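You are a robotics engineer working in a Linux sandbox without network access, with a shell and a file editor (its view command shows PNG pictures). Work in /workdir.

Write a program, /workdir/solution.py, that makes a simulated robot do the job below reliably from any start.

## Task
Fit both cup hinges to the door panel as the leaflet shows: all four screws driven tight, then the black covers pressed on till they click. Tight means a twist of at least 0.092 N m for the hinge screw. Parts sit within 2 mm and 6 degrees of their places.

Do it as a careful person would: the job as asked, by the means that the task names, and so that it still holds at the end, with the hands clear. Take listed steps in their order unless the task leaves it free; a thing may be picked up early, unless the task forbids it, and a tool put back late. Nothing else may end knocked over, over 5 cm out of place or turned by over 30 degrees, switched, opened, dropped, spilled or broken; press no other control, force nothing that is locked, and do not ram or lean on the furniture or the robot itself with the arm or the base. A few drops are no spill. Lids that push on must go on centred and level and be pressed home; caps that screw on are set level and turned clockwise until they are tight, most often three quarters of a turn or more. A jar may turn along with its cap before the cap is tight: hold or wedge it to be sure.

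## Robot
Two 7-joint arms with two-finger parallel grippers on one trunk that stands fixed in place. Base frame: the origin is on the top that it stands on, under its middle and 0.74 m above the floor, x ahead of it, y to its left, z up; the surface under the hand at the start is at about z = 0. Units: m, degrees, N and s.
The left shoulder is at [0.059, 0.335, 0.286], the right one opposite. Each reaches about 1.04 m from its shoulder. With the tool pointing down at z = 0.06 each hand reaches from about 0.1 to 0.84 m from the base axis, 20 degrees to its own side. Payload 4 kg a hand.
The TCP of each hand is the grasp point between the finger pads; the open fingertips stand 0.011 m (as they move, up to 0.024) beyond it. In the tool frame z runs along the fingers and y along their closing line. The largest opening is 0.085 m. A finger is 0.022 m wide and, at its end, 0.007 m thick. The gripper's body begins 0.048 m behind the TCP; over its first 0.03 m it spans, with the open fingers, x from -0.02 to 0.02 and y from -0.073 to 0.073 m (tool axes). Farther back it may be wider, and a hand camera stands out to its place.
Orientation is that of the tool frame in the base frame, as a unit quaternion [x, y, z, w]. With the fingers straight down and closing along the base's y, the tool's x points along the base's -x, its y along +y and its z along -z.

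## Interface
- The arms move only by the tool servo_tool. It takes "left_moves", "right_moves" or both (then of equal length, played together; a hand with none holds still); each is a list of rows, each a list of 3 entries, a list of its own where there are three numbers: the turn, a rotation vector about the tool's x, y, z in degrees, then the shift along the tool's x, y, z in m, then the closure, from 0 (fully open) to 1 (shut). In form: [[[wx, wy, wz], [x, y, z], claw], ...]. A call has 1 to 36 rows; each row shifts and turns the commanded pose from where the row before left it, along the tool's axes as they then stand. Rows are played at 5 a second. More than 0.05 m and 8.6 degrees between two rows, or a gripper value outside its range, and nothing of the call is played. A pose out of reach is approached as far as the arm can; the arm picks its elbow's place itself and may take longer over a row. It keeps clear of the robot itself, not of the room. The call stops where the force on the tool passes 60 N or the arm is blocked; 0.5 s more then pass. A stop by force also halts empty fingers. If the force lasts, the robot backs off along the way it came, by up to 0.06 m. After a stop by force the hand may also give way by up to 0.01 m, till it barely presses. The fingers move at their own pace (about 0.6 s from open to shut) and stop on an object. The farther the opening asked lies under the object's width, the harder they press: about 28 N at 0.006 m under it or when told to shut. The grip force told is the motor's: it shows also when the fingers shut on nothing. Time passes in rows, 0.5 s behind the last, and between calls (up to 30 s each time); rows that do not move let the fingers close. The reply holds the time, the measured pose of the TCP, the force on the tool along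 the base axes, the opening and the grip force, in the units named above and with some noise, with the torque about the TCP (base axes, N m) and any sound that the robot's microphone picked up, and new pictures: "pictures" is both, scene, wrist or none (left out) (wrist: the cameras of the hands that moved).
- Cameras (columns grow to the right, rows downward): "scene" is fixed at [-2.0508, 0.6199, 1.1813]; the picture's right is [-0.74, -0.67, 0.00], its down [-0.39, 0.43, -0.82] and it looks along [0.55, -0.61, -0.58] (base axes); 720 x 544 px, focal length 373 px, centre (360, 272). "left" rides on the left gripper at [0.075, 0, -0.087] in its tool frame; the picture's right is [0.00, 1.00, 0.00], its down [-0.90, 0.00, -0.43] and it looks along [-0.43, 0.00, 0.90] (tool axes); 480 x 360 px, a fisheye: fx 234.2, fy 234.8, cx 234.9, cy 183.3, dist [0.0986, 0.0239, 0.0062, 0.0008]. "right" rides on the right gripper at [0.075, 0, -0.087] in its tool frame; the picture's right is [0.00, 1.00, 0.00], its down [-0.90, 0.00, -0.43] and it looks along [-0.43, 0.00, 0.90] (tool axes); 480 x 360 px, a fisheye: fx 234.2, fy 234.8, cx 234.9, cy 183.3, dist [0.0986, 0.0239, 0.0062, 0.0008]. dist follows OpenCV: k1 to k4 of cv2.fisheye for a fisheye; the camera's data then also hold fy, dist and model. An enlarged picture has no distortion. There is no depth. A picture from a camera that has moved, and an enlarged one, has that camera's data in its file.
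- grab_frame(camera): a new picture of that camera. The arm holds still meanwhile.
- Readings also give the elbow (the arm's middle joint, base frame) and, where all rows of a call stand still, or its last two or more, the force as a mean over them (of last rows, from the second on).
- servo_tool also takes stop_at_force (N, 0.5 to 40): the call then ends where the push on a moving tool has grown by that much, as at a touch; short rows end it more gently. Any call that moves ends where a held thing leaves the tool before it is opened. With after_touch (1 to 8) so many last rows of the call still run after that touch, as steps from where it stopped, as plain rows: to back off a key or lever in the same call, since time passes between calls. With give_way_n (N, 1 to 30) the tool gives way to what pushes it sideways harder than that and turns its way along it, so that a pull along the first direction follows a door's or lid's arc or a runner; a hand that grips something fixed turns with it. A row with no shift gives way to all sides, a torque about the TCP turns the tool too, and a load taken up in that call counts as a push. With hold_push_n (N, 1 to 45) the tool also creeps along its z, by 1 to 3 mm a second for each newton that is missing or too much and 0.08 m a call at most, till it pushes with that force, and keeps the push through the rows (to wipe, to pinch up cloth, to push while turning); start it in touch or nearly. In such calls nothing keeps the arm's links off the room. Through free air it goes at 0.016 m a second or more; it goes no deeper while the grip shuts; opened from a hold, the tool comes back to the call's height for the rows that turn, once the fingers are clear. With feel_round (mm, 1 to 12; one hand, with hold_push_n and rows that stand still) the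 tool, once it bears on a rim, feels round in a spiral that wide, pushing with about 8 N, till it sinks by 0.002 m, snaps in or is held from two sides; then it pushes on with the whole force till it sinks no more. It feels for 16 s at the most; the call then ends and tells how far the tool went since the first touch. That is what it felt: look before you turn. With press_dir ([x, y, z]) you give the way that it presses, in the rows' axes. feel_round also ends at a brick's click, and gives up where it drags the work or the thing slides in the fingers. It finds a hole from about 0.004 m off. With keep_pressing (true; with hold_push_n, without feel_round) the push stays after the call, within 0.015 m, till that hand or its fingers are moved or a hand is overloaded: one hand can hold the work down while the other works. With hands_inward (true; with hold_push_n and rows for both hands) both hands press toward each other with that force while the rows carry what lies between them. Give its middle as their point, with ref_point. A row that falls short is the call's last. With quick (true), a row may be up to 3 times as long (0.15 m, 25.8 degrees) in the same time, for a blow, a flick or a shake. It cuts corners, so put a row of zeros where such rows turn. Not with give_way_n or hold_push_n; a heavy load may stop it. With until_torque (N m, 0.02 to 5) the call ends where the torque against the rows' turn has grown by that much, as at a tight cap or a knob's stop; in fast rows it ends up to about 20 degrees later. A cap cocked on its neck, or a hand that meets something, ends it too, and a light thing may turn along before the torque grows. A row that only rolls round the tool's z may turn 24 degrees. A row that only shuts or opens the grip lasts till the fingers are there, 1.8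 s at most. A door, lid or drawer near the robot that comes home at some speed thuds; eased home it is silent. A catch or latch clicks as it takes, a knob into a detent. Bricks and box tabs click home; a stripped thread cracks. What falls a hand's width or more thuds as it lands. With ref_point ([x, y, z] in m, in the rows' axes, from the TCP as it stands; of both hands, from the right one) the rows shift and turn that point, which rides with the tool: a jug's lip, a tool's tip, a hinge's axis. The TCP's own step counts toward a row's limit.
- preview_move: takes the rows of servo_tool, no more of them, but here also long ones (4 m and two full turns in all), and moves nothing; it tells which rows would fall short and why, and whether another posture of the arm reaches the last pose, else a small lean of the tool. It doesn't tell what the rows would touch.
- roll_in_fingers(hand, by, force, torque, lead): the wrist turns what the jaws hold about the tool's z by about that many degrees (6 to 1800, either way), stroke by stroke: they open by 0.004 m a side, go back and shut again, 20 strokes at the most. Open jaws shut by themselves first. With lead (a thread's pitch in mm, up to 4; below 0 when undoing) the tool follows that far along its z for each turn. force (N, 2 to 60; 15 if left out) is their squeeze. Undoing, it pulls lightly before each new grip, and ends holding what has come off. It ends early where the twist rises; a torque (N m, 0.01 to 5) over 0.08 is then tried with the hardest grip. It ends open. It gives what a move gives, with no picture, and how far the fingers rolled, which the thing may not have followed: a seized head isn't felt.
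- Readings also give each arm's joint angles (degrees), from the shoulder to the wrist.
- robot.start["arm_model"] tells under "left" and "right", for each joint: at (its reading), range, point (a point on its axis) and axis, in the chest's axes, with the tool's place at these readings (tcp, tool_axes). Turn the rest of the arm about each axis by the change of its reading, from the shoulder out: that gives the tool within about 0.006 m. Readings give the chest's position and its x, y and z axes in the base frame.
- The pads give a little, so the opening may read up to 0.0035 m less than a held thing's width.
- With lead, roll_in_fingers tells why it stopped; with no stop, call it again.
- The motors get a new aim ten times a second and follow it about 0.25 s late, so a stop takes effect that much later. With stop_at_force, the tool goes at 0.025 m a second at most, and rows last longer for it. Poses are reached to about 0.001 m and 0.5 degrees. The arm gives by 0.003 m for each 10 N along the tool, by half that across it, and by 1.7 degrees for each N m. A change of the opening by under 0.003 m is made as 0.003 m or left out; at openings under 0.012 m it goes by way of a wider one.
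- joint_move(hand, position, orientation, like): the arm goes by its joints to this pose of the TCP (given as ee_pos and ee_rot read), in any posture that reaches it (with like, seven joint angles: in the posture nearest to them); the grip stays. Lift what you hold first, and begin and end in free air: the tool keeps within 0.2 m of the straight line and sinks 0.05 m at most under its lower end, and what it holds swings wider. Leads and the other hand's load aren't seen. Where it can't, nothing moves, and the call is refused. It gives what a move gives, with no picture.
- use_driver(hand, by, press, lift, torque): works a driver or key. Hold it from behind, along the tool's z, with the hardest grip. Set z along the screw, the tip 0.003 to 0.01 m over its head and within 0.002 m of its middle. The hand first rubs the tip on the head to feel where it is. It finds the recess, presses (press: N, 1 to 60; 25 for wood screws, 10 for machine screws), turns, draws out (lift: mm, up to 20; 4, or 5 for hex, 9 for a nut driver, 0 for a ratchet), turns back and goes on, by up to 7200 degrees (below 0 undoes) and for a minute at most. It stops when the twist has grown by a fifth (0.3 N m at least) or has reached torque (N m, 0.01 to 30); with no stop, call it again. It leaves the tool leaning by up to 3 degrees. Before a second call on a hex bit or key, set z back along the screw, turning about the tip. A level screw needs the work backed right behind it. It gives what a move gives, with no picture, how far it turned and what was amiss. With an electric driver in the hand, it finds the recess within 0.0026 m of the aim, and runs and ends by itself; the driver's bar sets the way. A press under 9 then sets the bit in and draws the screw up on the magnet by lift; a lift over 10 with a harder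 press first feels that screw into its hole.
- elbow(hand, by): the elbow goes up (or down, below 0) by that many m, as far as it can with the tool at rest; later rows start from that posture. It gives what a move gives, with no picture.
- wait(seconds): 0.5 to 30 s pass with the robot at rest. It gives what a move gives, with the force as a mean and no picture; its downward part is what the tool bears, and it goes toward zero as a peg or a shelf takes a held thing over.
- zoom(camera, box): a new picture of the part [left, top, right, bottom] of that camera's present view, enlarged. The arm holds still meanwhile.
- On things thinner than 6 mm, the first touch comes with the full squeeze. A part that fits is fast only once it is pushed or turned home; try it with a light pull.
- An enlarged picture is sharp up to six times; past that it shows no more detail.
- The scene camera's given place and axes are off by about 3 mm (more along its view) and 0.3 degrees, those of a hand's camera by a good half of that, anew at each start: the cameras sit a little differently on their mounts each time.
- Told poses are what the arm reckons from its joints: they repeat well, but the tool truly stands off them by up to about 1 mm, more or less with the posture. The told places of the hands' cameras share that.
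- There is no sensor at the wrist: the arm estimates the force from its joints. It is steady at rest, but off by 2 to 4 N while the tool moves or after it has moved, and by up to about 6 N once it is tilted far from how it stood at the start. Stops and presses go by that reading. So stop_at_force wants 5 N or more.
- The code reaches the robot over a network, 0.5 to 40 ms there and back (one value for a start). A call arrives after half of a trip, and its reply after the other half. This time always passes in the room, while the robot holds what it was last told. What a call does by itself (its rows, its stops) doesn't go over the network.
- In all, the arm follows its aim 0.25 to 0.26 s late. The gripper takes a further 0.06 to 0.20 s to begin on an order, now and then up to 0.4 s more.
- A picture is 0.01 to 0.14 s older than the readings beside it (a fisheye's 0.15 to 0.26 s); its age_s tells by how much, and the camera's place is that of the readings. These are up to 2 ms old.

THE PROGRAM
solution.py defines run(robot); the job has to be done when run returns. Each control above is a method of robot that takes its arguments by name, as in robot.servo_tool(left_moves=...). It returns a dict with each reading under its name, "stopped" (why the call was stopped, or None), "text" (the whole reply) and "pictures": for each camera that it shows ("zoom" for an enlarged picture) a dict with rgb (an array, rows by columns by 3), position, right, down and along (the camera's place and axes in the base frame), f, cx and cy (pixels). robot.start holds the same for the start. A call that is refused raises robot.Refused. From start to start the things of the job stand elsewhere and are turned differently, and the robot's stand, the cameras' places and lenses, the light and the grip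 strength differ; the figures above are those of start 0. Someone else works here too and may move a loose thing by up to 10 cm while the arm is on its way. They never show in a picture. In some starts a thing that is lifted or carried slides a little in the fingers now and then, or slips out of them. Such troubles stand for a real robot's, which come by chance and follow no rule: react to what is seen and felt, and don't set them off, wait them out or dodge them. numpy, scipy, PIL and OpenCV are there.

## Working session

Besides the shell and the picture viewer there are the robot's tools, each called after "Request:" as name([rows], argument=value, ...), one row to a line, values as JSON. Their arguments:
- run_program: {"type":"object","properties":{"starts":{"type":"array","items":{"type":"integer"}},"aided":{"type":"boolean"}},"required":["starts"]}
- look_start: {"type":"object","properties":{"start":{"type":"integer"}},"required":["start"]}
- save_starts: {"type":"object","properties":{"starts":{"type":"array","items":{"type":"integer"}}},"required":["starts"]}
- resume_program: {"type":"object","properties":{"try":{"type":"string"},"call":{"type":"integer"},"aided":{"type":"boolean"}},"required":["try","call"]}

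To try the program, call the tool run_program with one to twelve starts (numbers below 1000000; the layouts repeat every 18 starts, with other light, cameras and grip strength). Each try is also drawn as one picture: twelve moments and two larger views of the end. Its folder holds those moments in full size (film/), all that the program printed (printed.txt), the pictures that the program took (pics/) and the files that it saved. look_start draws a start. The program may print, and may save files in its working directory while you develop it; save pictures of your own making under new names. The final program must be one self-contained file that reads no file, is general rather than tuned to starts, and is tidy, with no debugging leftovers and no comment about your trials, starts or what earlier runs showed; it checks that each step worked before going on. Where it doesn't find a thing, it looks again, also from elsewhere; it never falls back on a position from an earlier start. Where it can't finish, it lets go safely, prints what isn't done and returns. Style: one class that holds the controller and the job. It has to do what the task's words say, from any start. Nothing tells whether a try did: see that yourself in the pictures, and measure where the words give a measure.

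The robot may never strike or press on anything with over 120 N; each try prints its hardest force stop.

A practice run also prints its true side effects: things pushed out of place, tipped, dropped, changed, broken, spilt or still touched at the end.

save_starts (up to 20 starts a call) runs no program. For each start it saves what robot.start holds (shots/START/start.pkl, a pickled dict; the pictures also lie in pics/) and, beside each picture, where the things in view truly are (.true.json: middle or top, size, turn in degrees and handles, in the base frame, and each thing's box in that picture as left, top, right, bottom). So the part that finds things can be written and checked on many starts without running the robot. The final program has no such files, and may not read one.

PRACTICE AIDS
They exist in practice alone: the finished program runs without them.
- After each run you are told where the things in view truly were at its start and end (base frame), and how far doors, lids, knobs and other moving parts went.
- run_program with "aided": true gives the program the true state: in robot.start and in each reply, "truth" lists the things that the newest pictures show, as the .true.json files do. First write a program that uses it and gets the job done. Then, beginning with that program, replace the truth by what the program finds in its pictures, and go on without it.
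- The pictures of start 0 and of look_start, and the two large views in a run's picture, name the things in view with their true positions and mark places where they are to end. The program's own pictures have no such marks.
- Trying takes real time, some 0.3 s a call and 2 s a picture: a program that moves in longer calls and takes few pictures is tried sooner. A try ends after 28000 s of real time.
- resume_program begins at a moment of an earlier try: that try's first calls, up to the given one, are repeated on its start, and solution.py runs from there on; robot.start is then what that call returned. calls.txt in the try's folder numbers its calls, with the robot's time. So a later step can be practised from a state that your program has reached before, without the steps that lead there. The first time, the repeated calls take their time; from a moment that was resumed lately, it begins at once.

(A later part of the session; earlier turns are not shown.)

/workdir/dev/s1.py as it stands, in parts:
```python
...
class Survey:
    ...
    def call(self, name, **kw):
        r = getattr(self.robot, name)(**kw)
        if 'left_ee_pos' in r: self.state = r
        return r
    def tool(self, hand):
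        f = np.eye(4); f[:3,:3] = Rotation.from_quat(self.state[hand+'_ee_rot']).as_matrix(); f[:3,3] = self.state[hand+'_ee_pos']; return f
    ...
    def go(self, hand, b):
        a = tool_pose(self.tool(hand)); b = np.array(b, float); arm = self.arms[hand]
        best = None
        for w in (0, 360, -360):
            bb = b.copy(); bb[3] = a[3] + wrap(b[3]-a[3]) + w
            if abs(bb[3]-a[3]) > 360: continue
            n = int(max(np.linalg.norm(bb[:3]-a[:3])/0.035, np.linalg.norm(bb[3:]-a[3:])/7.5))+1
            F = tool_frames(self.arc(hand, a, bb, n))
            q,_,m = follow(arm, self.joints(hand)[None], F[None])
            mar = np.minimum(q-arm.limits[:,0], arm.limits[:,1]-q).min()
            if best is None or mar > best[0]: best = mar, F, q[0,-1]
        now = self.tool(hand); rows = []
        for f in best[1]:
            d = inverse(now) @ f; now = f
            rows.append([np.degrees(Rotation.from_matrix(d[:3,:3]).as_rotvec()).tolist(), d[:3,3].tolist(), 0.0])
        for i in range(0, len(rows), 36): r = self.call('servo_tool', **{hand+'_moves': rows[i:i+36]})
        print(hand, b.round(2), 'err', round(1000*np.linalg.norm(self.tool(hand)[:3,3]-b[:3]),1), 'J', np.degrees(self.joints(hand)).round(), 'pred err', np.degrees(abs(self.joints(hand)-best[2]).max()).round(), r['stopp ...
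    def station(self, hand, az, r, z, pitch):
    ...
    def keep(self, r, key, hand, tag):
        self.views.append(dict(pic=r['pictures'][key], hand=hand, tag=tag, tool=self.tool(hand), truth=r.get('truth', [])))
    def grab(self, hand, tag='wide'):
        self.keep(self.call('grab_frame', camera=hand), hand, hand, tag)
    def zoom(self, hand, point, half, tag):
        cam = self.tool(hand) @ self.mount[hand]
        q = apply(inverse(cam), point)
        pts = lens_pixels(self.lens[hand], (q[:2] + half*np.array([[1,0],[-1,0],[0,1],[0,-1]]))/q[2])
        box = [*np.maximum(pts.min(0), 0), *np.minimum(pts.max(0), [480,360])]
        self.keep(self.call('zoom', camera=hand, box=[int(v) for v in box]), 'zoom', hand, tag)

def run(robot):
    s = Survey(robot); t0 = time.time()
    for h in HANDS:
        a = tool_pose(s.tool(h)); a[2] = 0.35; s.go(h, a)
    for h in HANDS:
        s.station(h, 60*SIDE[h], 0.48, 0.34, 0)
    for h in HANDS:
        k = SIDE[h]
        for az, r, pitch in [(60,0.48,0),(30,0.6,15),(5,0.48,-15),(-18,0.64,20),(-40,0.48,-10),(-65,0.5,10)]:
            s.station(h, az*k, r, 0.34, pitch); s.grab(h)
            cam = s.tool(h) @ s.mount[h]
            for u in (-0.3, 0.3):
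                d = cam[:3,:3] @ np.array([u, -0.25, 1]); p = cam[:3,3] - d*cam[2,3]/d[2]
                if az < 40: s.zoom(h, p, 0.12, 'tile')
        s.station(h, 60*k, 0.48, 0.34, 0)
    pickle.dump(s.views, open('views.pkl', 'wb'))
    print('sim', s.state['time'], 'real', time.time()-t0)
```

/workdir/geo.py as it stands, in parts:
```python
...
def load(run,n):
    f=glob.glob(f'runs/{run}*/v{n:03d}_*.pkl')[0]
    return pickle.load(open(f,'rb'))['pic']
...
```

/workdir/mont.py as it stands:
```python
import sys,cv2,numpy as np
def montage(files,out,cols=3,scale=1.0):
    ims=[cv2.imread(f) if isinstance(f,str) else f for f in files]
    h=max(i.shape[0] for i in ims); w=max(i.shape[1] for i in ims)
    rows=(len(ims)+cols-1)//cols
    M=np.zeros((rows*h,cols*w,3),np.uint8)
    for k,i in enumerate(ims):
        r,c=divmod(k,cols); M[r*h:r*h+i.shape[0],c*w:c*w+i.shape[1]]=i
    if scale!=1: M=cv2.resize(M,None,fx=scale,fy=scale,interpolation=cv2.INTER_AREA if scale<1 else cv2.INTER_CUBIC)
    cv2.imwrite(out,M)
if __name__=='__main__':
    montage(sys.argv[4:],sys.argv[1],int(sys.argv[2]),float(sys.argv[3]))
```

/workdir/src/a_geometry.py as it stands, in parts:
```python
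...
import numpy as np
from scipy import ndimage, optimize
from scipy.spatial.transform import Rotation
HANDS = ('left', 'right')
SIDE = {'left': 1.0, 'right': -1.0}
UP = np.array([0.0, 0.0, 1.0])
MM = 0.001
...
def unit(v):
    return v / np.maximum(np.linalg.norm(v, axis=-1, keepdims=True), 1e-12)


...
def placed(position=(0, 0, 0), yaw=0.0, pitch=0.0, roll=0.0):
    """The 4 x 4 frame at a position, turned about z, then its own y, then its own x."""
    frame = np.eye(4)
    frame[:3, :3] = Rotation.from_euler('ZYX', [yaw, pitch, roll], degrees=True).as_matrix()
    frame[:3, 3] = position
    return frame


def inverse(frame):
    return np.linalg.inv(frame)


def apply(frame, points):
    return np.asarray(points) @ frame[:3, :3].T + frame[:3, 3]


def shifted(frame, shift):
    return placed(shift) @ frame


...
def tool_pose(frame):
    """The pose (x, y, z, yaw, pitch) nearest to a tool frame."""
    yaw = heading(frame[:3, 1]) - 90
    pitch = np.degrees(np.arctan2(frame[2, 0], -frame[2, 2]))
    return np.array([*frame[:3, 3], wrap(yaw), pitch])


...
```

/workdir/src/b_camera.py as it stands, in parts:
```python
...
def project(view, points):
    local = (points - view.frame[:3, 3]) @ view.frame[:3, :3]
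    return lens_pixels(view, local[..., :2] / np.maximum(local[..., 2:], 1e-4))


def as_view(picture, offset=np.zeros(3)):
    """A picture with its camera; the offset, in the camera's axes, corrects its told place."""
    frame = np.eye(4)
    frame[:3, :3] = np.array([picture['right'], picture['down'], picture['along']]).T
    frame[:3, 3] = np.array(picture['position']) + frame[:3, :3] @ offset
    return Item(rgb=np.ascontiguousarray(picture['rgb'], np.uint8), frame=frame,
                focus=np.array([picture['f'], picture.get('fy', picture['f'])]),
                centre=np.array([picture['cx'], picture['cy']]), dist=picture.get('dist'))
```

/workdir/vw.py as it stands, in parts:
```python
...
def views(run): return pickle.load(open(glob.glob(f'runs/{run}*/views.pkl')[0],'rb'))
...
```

View /workdir/pics/m1.png

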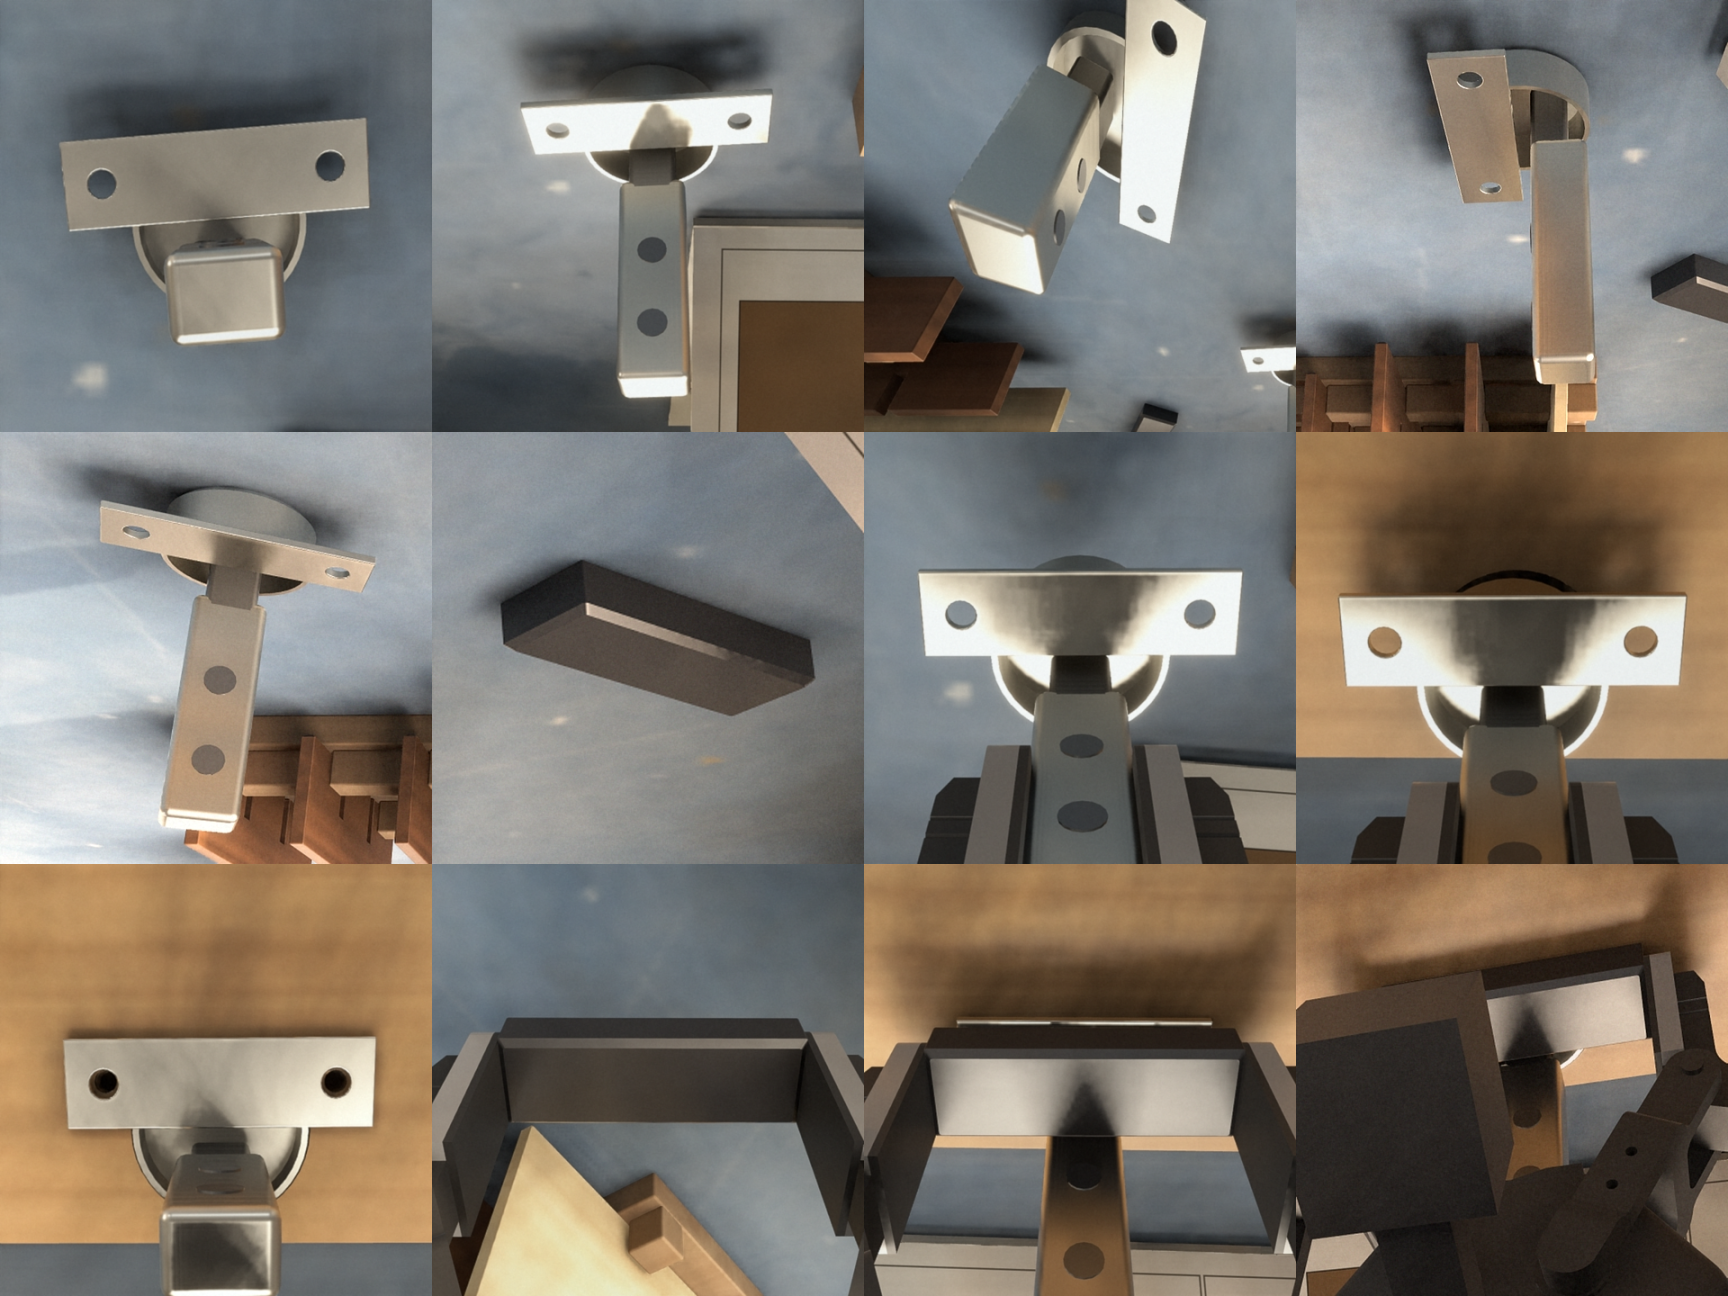

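```bash
cd /workdir && sed -i 's/from scipy import ndimage, optimize/from scipy import ndimage, optimize, spatial/' src/a_geometry.py && cat > src/c_shapes.py <<'E'

# ---------------------------------------------------------------- shapes (sizes in mm)

def rectangle(length, width, x=0.0, y=0.0):
    return np.array([[-1, -1], [1, -1], [1, 1], [-1, 1]]) * [length / 2, width / 2] + [x, y]


def circle(diameter, x=0.0, y=0.0, corners=32):
    angles = np.arange(corners) * 2 * np.pi / corners
    return np.stack([np.cos(angles), np.sin(angles)], 1) * diameter / 2 + [x, y]


def at_height(outline, z):
    return np.column_stack([outline, np.full(len(outline), z)]) * MM


def solid(*layers):
    """The convex body round layers (outline, z): its faces, and its edges with their two normals."""
    corners = np.vstack([at_height(*layer) for layer in layers])
    hull = spatial.ConvexHull(corners)
    normals = hull.equations[:, :3]
    edges = [(*corners[np.delete(face, k)], normals[i], normals[j], normals[i] @ normals[j] < 0.8)
             for i, face in enumerate(hull.simplices) for k, j in enumerate(hull.neighbors[i])
             if j > i and normals[i] @ normals[j] < 0.9999]
    return Item(faces=np.unique(hull.equations.round(7), axis=0), edges=edges, weight=1.0)


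def prism(outline, bottom, top):
    return solid((outline, bottom), (outline, top))


def line(outline, z, weight=1.0):
    """A closed line on an upward face, such as the rim of a hole."""
    corners = at_height(outline, z)
    edges = [(a, b, UP, UP, True) for a, b in zip(corners, np.roll(corners, 1, 0))]
    return Item(faces=None, edges=edges, weight=weight)


def shape(spacing, *pieces):
    """A model for matching: points along all edges of the pieces."""
    samples = []
    for piece in pieces:
        for a, b, first, second, sharp in piece.edges:
            count = int(np.ceil(np.linalg.norm(b - a) / (spacing * MM)))
            samples += [(a + (b - a) * (k + 0.5) / count, (b - a) / count, first, second, sharp,
                         piece.weight) for k in range(count)]
    points, steps, first, second, sharp, weights = map(np.array, zip(*samples))
    return Item(points=points, steps=steps, normals=(first, second), sharp=sharp, weights=weights,
                bodies=[piece.faces for piece in pieces if piece.faces is not None],
                low=points.min(0), high=points.max(0))


PANEL_TOP, CUP_DEPTH, FLANGE_TOP = 18 * MM, 11.5 * MM, 13 * MM
CUPS = [(77.5, -85.0), (77.5, 85.0)]
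FLANGE_X, HOLES_Y, POST_X = -9.5, (-22.5, 22.5), 9.3

PANEL = shape(3, prism(rectangle(200, 300), 0, 18),
              *[line(circle(35.4, x, y), 18, 2) for x, y in CUPS],
              *[line(circle(4.3, x + FLANGE_X, y + dy, 16), 18, 4) for x, y in CUPS for dy in HOLES_Y])
HINGE = shape(1, prism(circle(35), 0, 11.5), prism(rectangle(17, 60, FLANGE_X), 11.5, 13),
              prism(rectangle(13, 17, POST_X), 20, 76),
              *[line(circle(5.5, FLANGE_X, y, 16), 13, 3) for y in HOLES_Y])
COVER = shape(1, solid((rectangle(23, 66), 0), (rectangle(23, 66), 8.5), (rectangle(20, 63), 10)))
SCREW = shape(0.4, solid((circle(9), -2.5), (circle(9), 1.5), (circle(7.5), 2.5)),
              prism(circle(4), -14.5, -2.5))

E
cat > src/d_match.py <<'E'

# ---------------------------------------------------------------- matching models to pictures

def edge_field(rgb, blur):
    """Per pixel, the doubled direction of the colour gradient as a vector that is about 1 long
    on the crest of any clear edge, whatever its contrast."""
    soft = cv2.GaussianBlur(np.log(rgb.astype(np.float32) + 25), (0, 0), blur)
    across, along = cv2.Sobel(soft, -1, 1, 0), cv2.Sobel(soft, -1, 0, 1)
    field = np.dstack([(across ** 2 - along ** 2).sum(2), (2 * across * along).sum(2)])
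    strength = np.sqrt(np.hypot(field[..., 0], field[..., 1]))
    reach = 2 * int(np.ceil(1.5 * blur)) + 1
    crest = cv2.dilate(strength, np.ones((reach, reach), np.uint8))
    floor = 1.5 * np.median(strength) + 0.12 / blur
    return field / (crest ** 2 + np.float32(floor ** 2))[..., None]


def hidden(points, eye, bodies):
    """Which points lie behind one of the convex bodies, seen from the eye."""
    behind = np.zeros(len(points), bool)
    rays = unit(eye - points)
    for faces in bodies:
        outside = points @ faces[:, :3].T + faces[:, 3] + 0.05 * MM
        slope = rays @ faces[:, :3].T
        crossing = -outside / np.where(np.abs(slope) < 1e-9, 1e-9, slope)
        enter = np.where(slope < 0, crossing, 0).max(1)
        behind |= np.where(slope >= 0, crossing, np.inf).min(1) > np.maximum(enter, 0)
    return behind


def outline(model, frame, view, others=()):
    """The model's edge points that a view can show; others are (model, frame) in the way."""
    eye = apply(inverse(frame), view.frame[:3, 3])
    first, second = [((eye - model.points) * normal).sum(1) > 0 for normal in model.normals]
    index = np.flatnonzero((first != second) | (first & model.sharp))
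    index = index[~hidden(model.points[index], eye, model.bodies)]
    for other, place in others:
        into = inverse(place) @ frame
        index = index[~hidden(apply(into, model.points[index]), apply(into, eye), other.bodies)]
    return model.points[index], model.steps[index], model.weights[index]


def doubled(steps, weights):
    """What edge_field holds on edges that run along the steps, times their length and weight."""
    x, y = steps.T
    return np.stack([y * y - x * x, -2 * x * y], 1) * (weights / (np.hypot(x, y) + 1e-9))[:, None]


def sample(image, pixels):
    pixels = pixels.astype(np.float32)
    return cv2.remap(image, pixels[..., 0], pixels[..., 1], cv2.INTER_LINEAR)


def in_picture(view, pixels, margin=2):
    return ((pixels > margin) & (pixels < np.array(view.rgb.shape[1::-1]) - 1 - margin)).all(-1)


def agreement(model, frame, views, blur, others=()):
    """A function that tells, from 0 to 1, how well the model fits the views near this frame."""
    seen, total, whole = [], 0.0, 0.0
    for view in views:
        if blur not in view.fields:
            view.fields[blur] = edge_field(view.rgb, blur)
        points, steps, weights = outline(model, frame, view, others)
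        pixels = project(view, apply(frame, points))
        wanted = doubled(project(view, apply(frame, points + steps)) - pixels, weights)
        shown, lengths = in_picture(view, pixels), np.linalg.norm(wanted, axis=1)
        total, whole = total + lengths[shown].sum(), whole + lengths.sum()
        if shown.any():
            seen.append((view, points[shown], wanted[shown]))

    def score(at):
        return sum((sample(view.fields[blur], project(view, apply(at, points))[None])[0] * wanted).sum()
                   for view, points, wanted in seen) / max(total, 0.7 * whole, 1e-9)
    return score


def refine(model, frame, views, freedom='xyZ', axes=np.eye(4), others=(), blurs=(4, 2, 1)):
    """Slides and turns the model till it fits best. Small letters of freedom shift it along the
    given axes, capitals turn it about them. Gives the frame and the agreement."""
    middle = (model.low + model.high) / 2
    radius = np.linalg.norm(model.high - middle)
    pixel = np.linalg.norm(apply(frame, middle) - views[0].frame[:3, 3]) / views[0].focus[0]
    twists = np.eye(6)[['xyzXYZ'.index(letter) for letter in freedom]].reshape(-1, 2, 3)
    twists = twists @ axes[:3, :3].T * [[pixel], [1.5 * pixel / radius]]

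    def moved(amounts):
        shift, turn = np.tensordot(amounts, twists, 1)
        step = np.eye(4)
        step[:3, :3] = cv2.Rodrigues(turn)[0]
        step[:3, 3] = shift + pivot - step[:3, :3] @ pivot
        return step @ frame

    for blur in blurs:
        score, pivot = agreement(model, frame, views, blur, others), apply(frame, middle)
        simplex = np.vstack([np.zeros(len(twists)), np.eye(len(twists)) * blur])
        best = optimize.minimize(lambda amounts: -score(moved(amounts)), simplex[0], method='Nelder-Mead',
                                 options=dict(initial_simplex=simplex, xatol=0.1 * blur, fatol=1e-3))
        frame = moved(best.x)
    return frame, -best.fun


def flatten(view, plane, reach, step):
    """The view as a square map of the plane round its origin, and where it has no picture."""
    count = int(reach / step)
    x, y = np.meshgrid(*[np.arange(-count, count + 1) * step] * 2)
    pixels = project(view, apply(plane, np.dstack([x, y, 0 * x])))
    shrink = np.linalg.norm(pixels[count, count + 1] - pixels[count, count])
    rgb = cv2.GaussianBlur(view.rgb, (0, 0), 0.4 * shrink) if shrink > 1.5 else view.rgb
    return sample(rgb, pixels), ~in_picture(view, pixels)


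def scan(model, frames, view, plane, reach, step, count=3, others=()):
    """Slides the model, in each of the frames, over the plane by up to reach.
    Gives the best few places as (agreement, frame)."""
    into = inverse(plane)
    eye = apply(into, view.frame[:3, 3])

    def cast(points):
        return (eye + (points - eye) * (eye[2] / (eye[2] - points[:, 2:])))[:, :2] / step

    stencils = []
    for frame in frames:
        points, steps, weights = outline(model, frame, view, others)
        spots = cast(apply(into @ frame, points))
        stencils.append((spots, doubled(cast(apply(into @ frame, points + steps)) - spots, weights)))
    size = int(max(np.abs(spots).max(initial=0) for spots, _ in stencils)) + 2
    rgb, blank = flatten(view, plane, reach + size * step, step)
    field = edge_field(cv2.inpaint(rgb, blank.astype(np.uint8), 1, cv2.INPAINT_NS) if False else rgb, 1.2)
    field[ndimage.binary_dilation(blank, iterations=4)] = 0
    scores = []
    for spots, wanted in stencils:
        stencil = np.zeros((2 * size + 1, 2 * size + 1, 2), np.float32)
        column, row = (np.rint(spots).astype(int) + size).T
        np.add.at(stencil, (row, column), wanted / (np.linalg.norm(wanted, axis=1).sum() + 1e-9))
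        scores.append(cv2.matchTemplate(field, stencil, cv2.TM_CCORR))
    scores = np.array(scores)
    crests = np.argwhere(scores == ndimage.maximum_filter(scores, (5, 9, 9), mode=('wrap', 'nearest', 'nearest')))
    crests = crests[np.argsort(-scores[tuple(crests.T)])[:count]]
    half = scores.shape[1] // 2
    return [(scores[k, row, column], shifted(frames[k], plane[:3, :2] @ [column - half, row - half] * step))
            for k, row, column in crests]

E
sed -i 's/cv2.inpaint(rgb, blank.astype(np.uint8), 1, cv2.INPAINT_NS) if False else rgb/rgb/' src/d_match.py
sed -i "s/dist=picture.get('dist'))/dist=picture.get('dist'), fields={})/" src/b_camera.py
cat > lib.py <<'E'
import glob,pickle,time,json,os,sys
for f in sorted(glob.glob('/workdir/src/[a-m]_*.py')): exec(compile(open(f).read(),f,'exec'))
from mont import montage
np.set_printoptions(precision=4,suppress=True,linewidth=170)
def old(run,n): return as_view(pickle.load(open(glob.glob(f'runs/{run}*/v{n:03d}_*.pkl')[0],'rb'))['pic'])
def draw(view,items,scale=2,others=(),text=''):
    im=cv2.resize(view.rgb[...,::-1],None,fx=scale,fy=scale,interpolation=cv2.INTER_CUBIC)
    for k,(m,f) in enumerate(items):
        p,_,_=outline(m,f,view,others)
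        for u in (project(view,apply(f,p))+0.5)*scale-0.5:
            if abs(u).max()<5000: cv2.circle(im,(int(u[0]*16),int(u[1]*16)),12,(0,255,0),-1,cv2.LINE_AA,4)
    cv2.putText(im,text,(3,14),0,0.5,(0,255,255),1)
    return im
def desc(f): return (f[:3,3]*1000).round(2).tolist(), Rotation.from_matrix(f[:3,:3]).as_euler('ZYX',degrees=True).round(1).tolist()
E
cat > t1.py <<'E'
from lib import *
ims=[]
for n in (11,12,13,14,15):
    v=old('004',n); t=time.time()
    c=np.array([0.408,-0.087,0])
    hyp=scan(HINGE,[placed(c,y) for y in range(0,360,5)],v,placed(c+[0,0,0.013]),0.02,0.0006)
    r=[refine(HINGE,f,[v]) for s,f in hyp]
    f,s=max(r,key=lambda a:a[1]); print(n,[round(float(h[0]),2) for h in hyp],[round(float(h[1]),2) for h in r],desc(f),round(time.time()-t,2))
    f,s=refine(HINGE,f,[v],'xyzZ'); print('   ',s,desc(f))
    ims.append(draw(v,[(HINGE,f)],1.4))
v=old('004',16); c=np.array([0.49,-0.203,0])
hyp=scan(COVER,[placed(c,y) for y in range(0,180,5)],v,placed(c+[0,0,0.008]),0.02,0.0006)
r=[refine(COVER,f,[v]) for s,f in hyp];f,s=max(r,key=lambda a:a[1]); print([round(float(h[0]),2) for h in hyp],[round(float(h[1]),2) for h in r],desc(f))
ims.append(draw(v,[(COVER,f)],1.4))
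montage(ims,'pics/m1.png',3)
E
python t1.py
```

```text
11 [0.51, 0.5, 0.31] [0.46, 0.37, 0.21] ([408.7, -86.29, 0.0], [4.0, 0.0, 0.0]) 0.41
    0.6193794931708041 ([408.62, -86.55, -3.02], [4.0, 0.0, 0.0])
12 [0.43, 0.31, 0.31] [0.5, 0.25, 0.21] ([409.24, -86.67, 0.0], [3.9, 0.0, 0.0]) 2.35
    0.572537226919103 ([412.44, -86.61, -2.85], [4.0, 0.0, 0.0])
13 [0.15, 0.13, 0.12] [0.29, 0.21, 0.19] ([409.66, -86.47, 0.0], [3.3, 0.0, 0.0]) 2.53
    0.27069876946312904 ([410.27, -86.55, -0.7], [3.8, 0.0, 0.0])
14 [0.36, 0.32, 0.32] [0.41, 0.21, 0.22] ([410.17, -83.91, 0.0], [3.9, 0.0, 0.0]) 3.18
    0.43439964419251964 ([410.12, -84.92, -0.8], [4.0, 0.0, 0.0])
15 [0.01, 0.01, 0.0] [0.0, 0.0, 0.0] ([388.04, -94.71, 0.0], [69.9, 0.0, 0.0]) 2.92
    0.0017154481675765742 ([387.85, -94.94, -0.59], [73.1, 0.0, 0.0])
[0.62, 0.17, 0.16] [0.58, 0.18, 0.06] ([491.99, -198.56, 0.0], [56.3, 0.0, 0.0])
```

View /workdir/pics/m1.png

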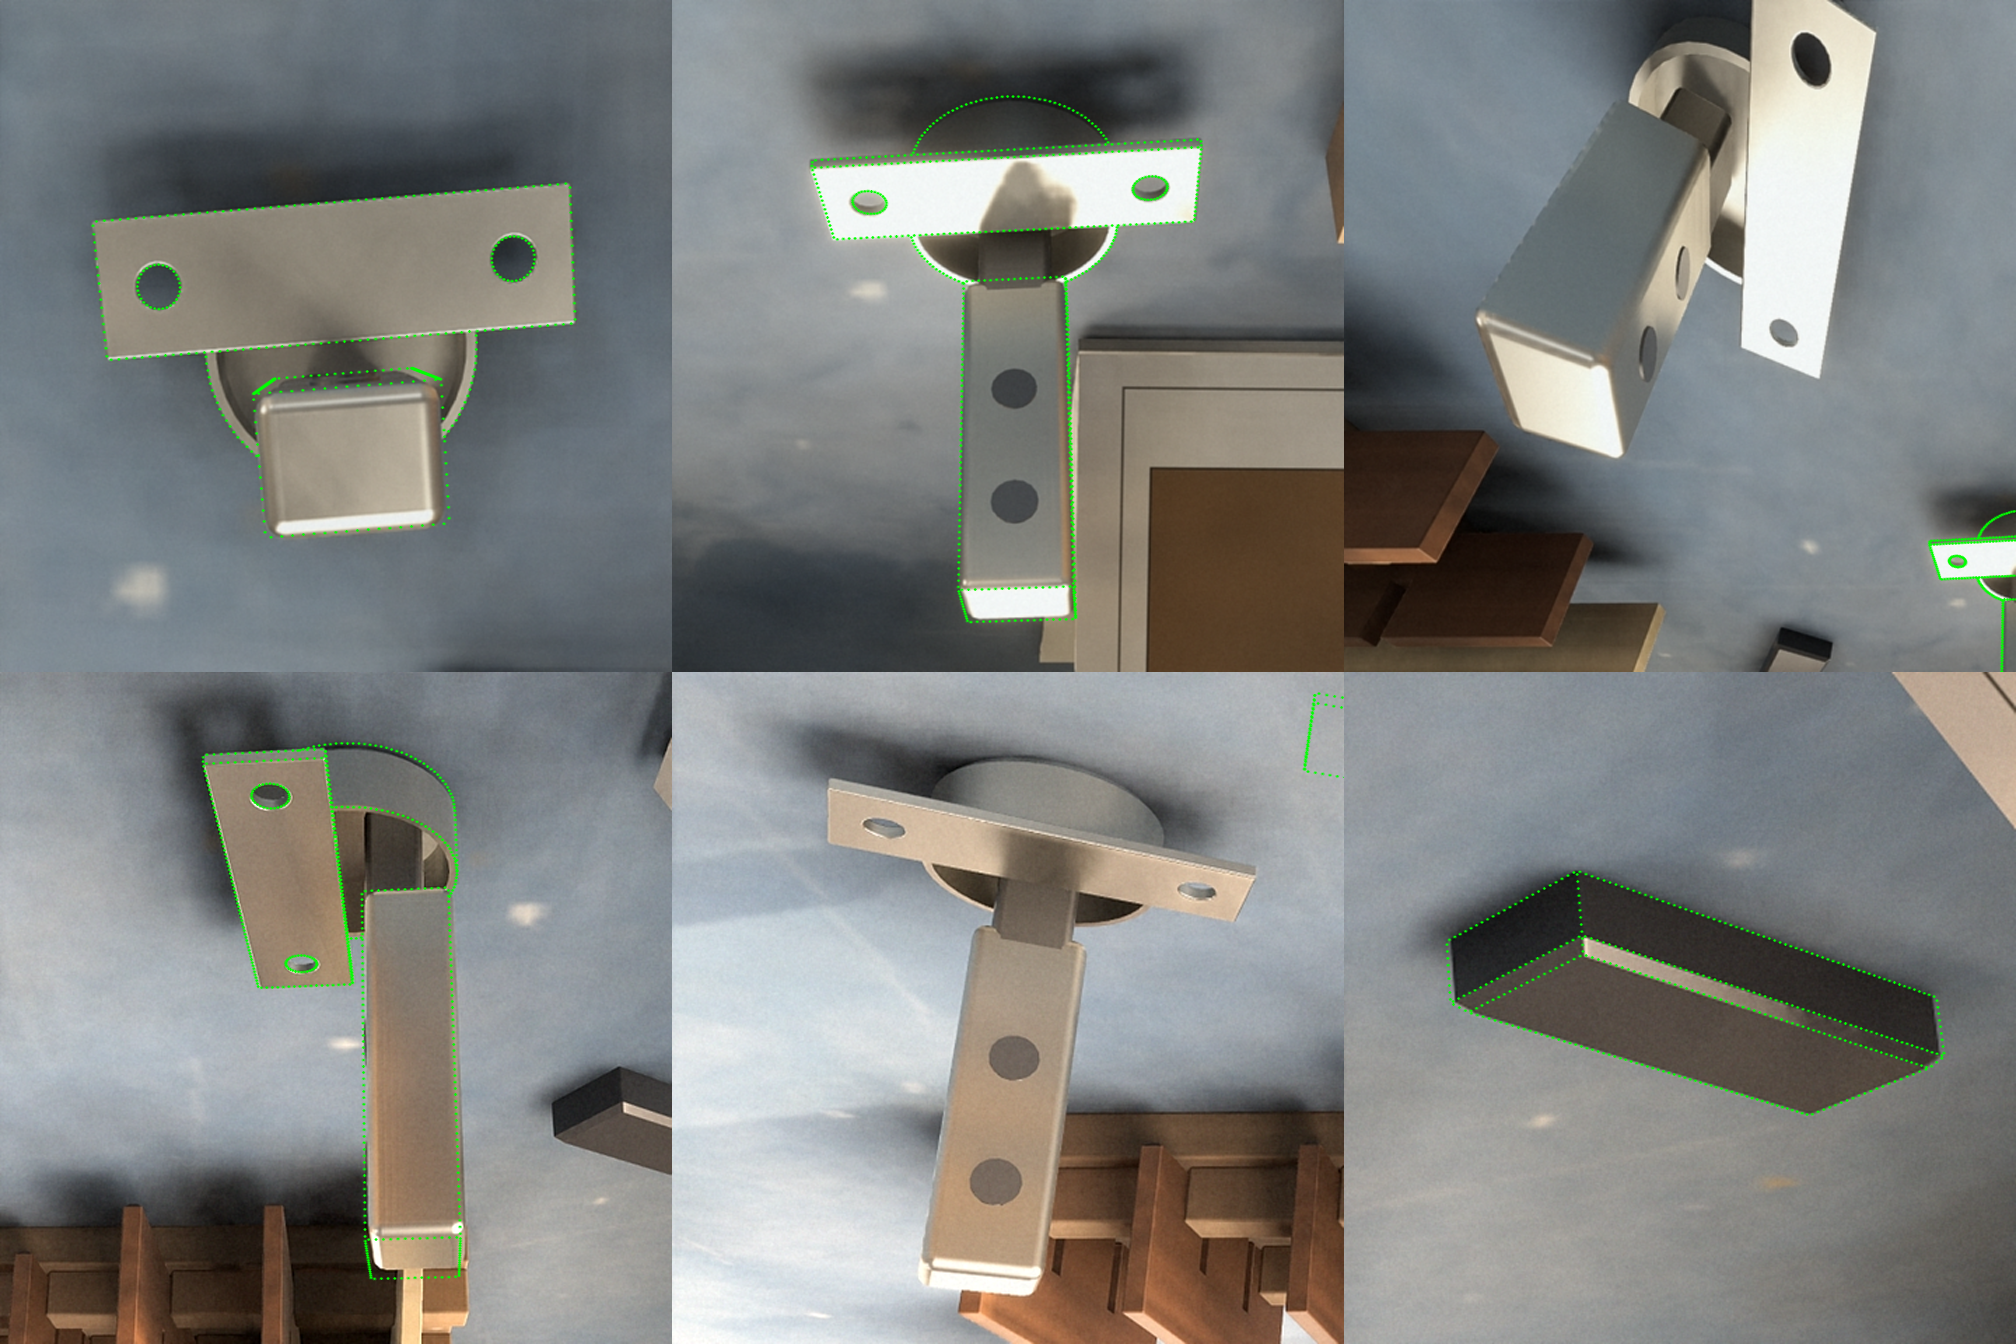

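```bash
cd /workdir && cat > t2.py <<'E'
from lib import *
def tune(build,p0,steps,cases,free,rounds=2,blur=1):
    p=dict(p0); frames=[refine(build(**p),f,[v],free)[0] for v,f in cases]
    def total(p):
        m=build(**p); r=[refine(m,f,[v],free,blurs=(blur,)) for (v,_),f in zip(cases,frames)]
        return np.mean([a[1] for a in r]),[a[0] for a in r]
    best,frames=total(p); print('start',best)
    for r in range(rounds):
        for k,s in steps.items():
            s=s/(r+1)
            for sg in (1,-1):
                ok=False
                while True:
                    q=dict(p); q[k]=round(q[k]+sg*s,3); t,fr=total(q)
                    if t>best+1e-4: best,frames,p,ok=t,fr,q,True
                    else: break
                if ok: break
        print(round(best,3),p)
    return p,frames
def rounded(l,w,x,c): return np.vstack([rectangle(l,w-2*c,x),rectangle(l-2*c,w,x)])
def hinge(cup,fl,fw,fx,hole,hx,px,pl,pw,pb,pt,c,ft):
    return shape(1, prism(circle(cup), 0, 11.5), prism(rectangle(fw, fl, fx), 11.5, ft),
              solid((rounded(pl,pw,px,c),pb),(rounded(pl,pw,px,c),pt-c),(rectangle(pl-2*c,pw-2*c,px),pt)),
              *[line(circle(hole, hx, y, 16), ft, 3) for y in HOLES_Y])
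if __name__=='__main__':
    cases=[(old('004',11),placed([.4086,-.0866,-.003],4)),(old('004',12),placed([.4124,-.0866,-.003],4)),(old('004',14),placed([.4101,-.0849,-.001],4))]
    for run,n,c,z in (('004',13,[.303,-.138],0),('004',15,[.303,-.138],0),('007',4,[.3825,.03],0.0065)):
        v=old(run,n); c=np.array([*c,z])
        hyp=scan(HINGE,[placed(c,y) for y in range(0,360,6)],v,placed(c+[0,0,0.013]),0.01,0.0008)
        f,s=max([refine(HINGE,f,[v],'xyzZ') for s,f in hyp],key=lambda a:a[1]); print(s,desc(f)); cases.append((v,f))
    p,fr=tune(hinge,dict(cup=35,fl=60,fw=17,fx=-9.5,hole=5.5,hx=-9.5,px=9.3,pl=13,pw=17,pb=20,pt=76,c=0.6,ft=13),dict(px=.3,pl=.3,pw=.3,pt=.5,pb=.5,c=.3,cup=.2,fl=.2,fw=.2,hole=.2,fx=.2,hx=.2,ft=.2),cases,'xyzZ')
    for f in fr: print(desc(f))
    montage([draw(v,[(hinge(**p),f)],1.2) for (v,_),f in zip(cases,fr)],'pics/m1.png',3)
E
time python t2.py
```

```text
0.5296227510362033 ([305.71, -138.22, -2.33], [-116.1, 0.0, 0.0])
0.4724055889001929 ([304.35, -137.54, -1.1], [-115.6, 0.0, 0.0])
0.5001512514346147 ([383.73, 31.19, 3.52], [0.4, 0.0, 0.0])
start 0.48031322755539807
0.535 {'cup': 35, 'fl': 59.8, 'fw': 17, 'fx': -9.5, 'hole': 5.7, 'hx': -9.5, 'px': 9.9, 'pl': 12.7, 'pw': 17, 'pb': 20, 'pt': 75.0, 'c': 0.6, 'ft': 13.2}
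0.548 {'cup': 34.9, 'fl': 59.8, 'fw': 17, 'fx': -9.5, 'hole': 5.7, 'hx': -9.5, 'px': 10.05, 'pl': 12.7, 'pw': 16.85, 'pb': 20.25, 'pt': 75.0, 'c': 0.75, 'ft': 13.2}
([408.65, -86.57, -2.71], [4.0, 0.0, 0.0])
([411.11, -86.71, -1.82], [4.1, 0.0, 0.0])
([410.2, -84.48, -0.66], [4.0, 0.0, 0.0])
([305.66, -138.15, -2.23], [-116.0, 0.0, 0.0])
([304.67, -137.01, -0.95], [-115.7, 0.0, 0.0])
([383.72, 31.23, 3.7], [0.5, 0.0, 0.0])
real	0m7.167s
user	0m7.167s
sys	0m0.180s
```

```bash
cd /workdir && cat > t3.py <<'E'
from lib import *
from t2 import tune
def tool_of(v,hand):
    d=pickle.load(open('shots/0/start.pkl','rb')); f=np.eye(4); f[:3,:3]=Rotation.from_quat(d[hand+'_ee_rot']).as_matrix(); f[:3,3]=d[hand+'_ee_pos']
    return v.frame@inverse(as_view(d['pictures'][hand]).frame)@f
def pads(w,t,s,L):
    out=[]
    for k in (-1,1):
        out+=[prism(rectangle(22,s,0,k*(w/2+s/2)),-L,0),prism(rectangle(22,t-s,0,k*(w/2+(s+t)/2)),-L,0)]
    return shape(1,*out)
ims=[]
for run,n,h,w in [('008',7,'left',20),('008',8,'left',8.7),('007',1,'left',16.8),('010',2,'right',20),('010',3,'right',8.7),('014',3,'right',66)]:
    v=old(run,n); T=tool_of(v,h); end=11+np.sqrt(57.49**2-(w/2-5.5)**2)-44
    f0=T@placed([0,0,end/1000]); m=pads(w,7.5,1.5,37.5)
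    hyp=scan(m,[f0],v,T@placed([0,0,0.015]),0.004,0.0003)
    f,s=max([refine(m,f,[v],'xyz',T) for s,f in hyp],key=lambda a:a[1])
    p,fr=tune(pads,dict(w=w,t=7.5,s=1.5,L=37.5),dict(t=.3,s=.2,w=.3,L=.5),[(v,f)],'xyz')
    print(run,n,h,w,desc(inverse(f0)@fr[0])[0])
    ims.append(draw(v,[(pads(**p),fr[0])],1.2))
montage(ims,'pics/m2.png',3)
E
time python t3.py
```

```text
start 0.4354555965670268
0.494 {'w': 20.3, 't': 7.2, 's': 1.7, 'L': 37.5}
0.57 {'w': 20.45, 't': 6.9, 's': 1.7, 'L': 38.0}
008 7 left 20 [-1.38, 0.83, 2.22]
start 0.2909151858961834
0.384 {'w': 9.0, 't': 7.8, 's': 1.5, 'L': 36.5}
0.385 {'w': 9.0, 't': 7.95, 's': 1.5, 'L': 36.5}
008 8 left 8.7 [-4.41, 0.87, 4.32]
start 0.17681373013799265
0.227 {'w': 16.8, 't': 6.3, 's': 1.5, 'L': 37.5}
0.245 {'w': 17.1, 't': 6.3, 's': 1.5, 'L': 37.5}
007 1 left 16.8 [0.68, 1.04, -2.86]
start 0.6259273394092967
0.632 {'w': 20, 't': 7.2, 's': 1.5, 'L': 37.5}
0.675 {'w': 20.3, 't': 7.2, 's': 1.6, 'L': 37.5}
010 2 right 20 [-1.44, 0.25, 4.41]
start 0.3386057827518526
0.469 {'w': 8.4, 't': 8.4, 's': 1.5, 'L': 35.0}
0.571 {'w': 8.4, 't': 8.55, 's': 1.7, 'L': 35.0}
010 3 right 8.7 [-4.48, 0.33, 5.5]
start 0.4626761300407958
0.482 {'w': 66.3, 't': 7.8, 's': 1.5, 'L': 37.0}
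0.495 {'w': 66.45, 't': 7.95, 's': 1.6, 'L': 36.75}
014 3 right 66 [-1.5, 0.29, 0.59]
real	0m3.205s
user	0m3.269s
sys	0m0.129s
```

View /workdir/pics/m2.png

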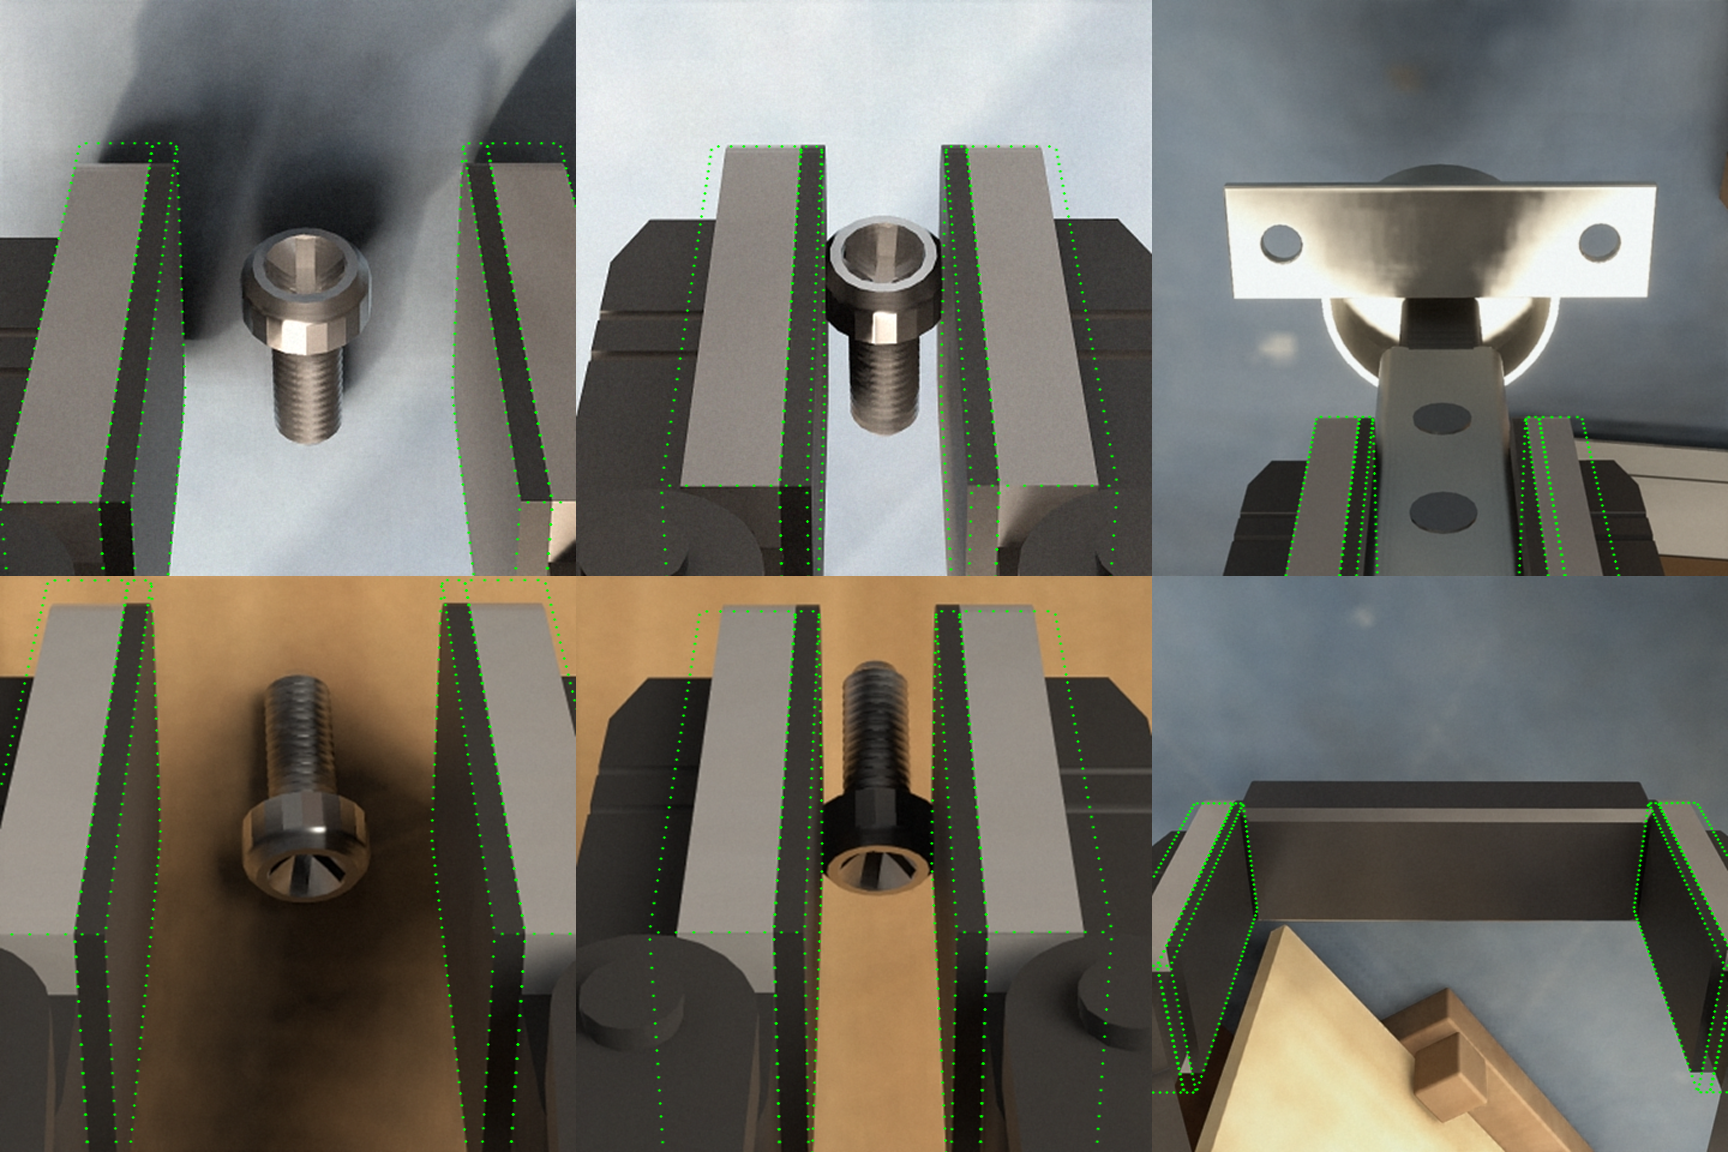

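```bash
cd /workdir
python - <<'E'
s=open('dev/s1.py').read()
s=s[:s.index('def run(robot)')]
s=s.replace("d[:3,3].tolist(), 0.0])","d[:3,3].tolist(), self.claw[hand]])")
s=s.replace("        print(hand, b.round(2)","        if r['stopped'] or np.linalg.norm(self.tool(hand)[:3,3]-b[:3])>0.008 or best[0]<0.15: print(hand, b.round(2)")
s=s.replace("truth=r.get('truth', []))","truth=r.get('truth', []), opening=self.state[hand+'_opening'])")
s+='''
def run(robot):
    s = Survey(robot); t0 = time.time()
    for h in HANDS:
        a = tool_pose(s.tool(h)); a[2] = 0.31; a[0] = min(a[0], 0.48); s.go(h, a)
    for h in HANDS:
        s.go(h, [0.3, 0.62*SIDE[h], 0.3, 90*SIDE[h], 0])
    for h in HANDS:
        k = SIDE[h]
        for x, y in [(0.40,0.67),(0.46,0.41),(0.46,0.15),(0.24,-0.08)]:
            s.go(h, [x, y*k, 0.3, 90*k, 12]); s.grab(h)
            for u in (25,135,245,355):
                for v in (0,95):
                    cam = s.tool(h) @ s.mount[h]
                    d = cam[:3,:3] @ np.array([(u+58-235)/234*1.05, (v+58-183)/234*1.05, 1]); p = cam[:3,3] - d*cam[2,3]/d[2]
                    if -0.05 < p[0] < 0.72 and -0.45 < p[1]: s.keep(s.call('zoom', camera=h, box=[u-8,v,u+108,v+116]), 'zoom', h, 'tile')
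        for w in (85, 50, 20):
            s.claw[h] = 1 - w/85
            s.call('servo_tool', **{h+'_moves': [[[0,0,0],[0,0,0],s.claw[h]]]*4})
            if w == 20: s.zoom(h, apply(s.tool(h), [0.011,0,0.005]), 0.022, 'pad')
            else:
                for sg in (-1,1): s.zoom(h, apply(s.tool(h), [0.011,sg*(w/2000+0.003),0.003 if w==50 else -0.007]), 0.018, 'pad')
        s.claw[h] = 0.0
        s.go(h, [0.3, 0.62*k, 0.3, 90*k, 0])
    pickle.dump(s.views, open('views.pkl', 'wb'))
    print('sim', s.state['time'], 'real', time.time()-t0)
'''
open('dev/s2.py','w').write(s)
E
cat src/a_geometry.py src/b_camera.py dev/s2.py > solution.py
```

```text
(no output)
```

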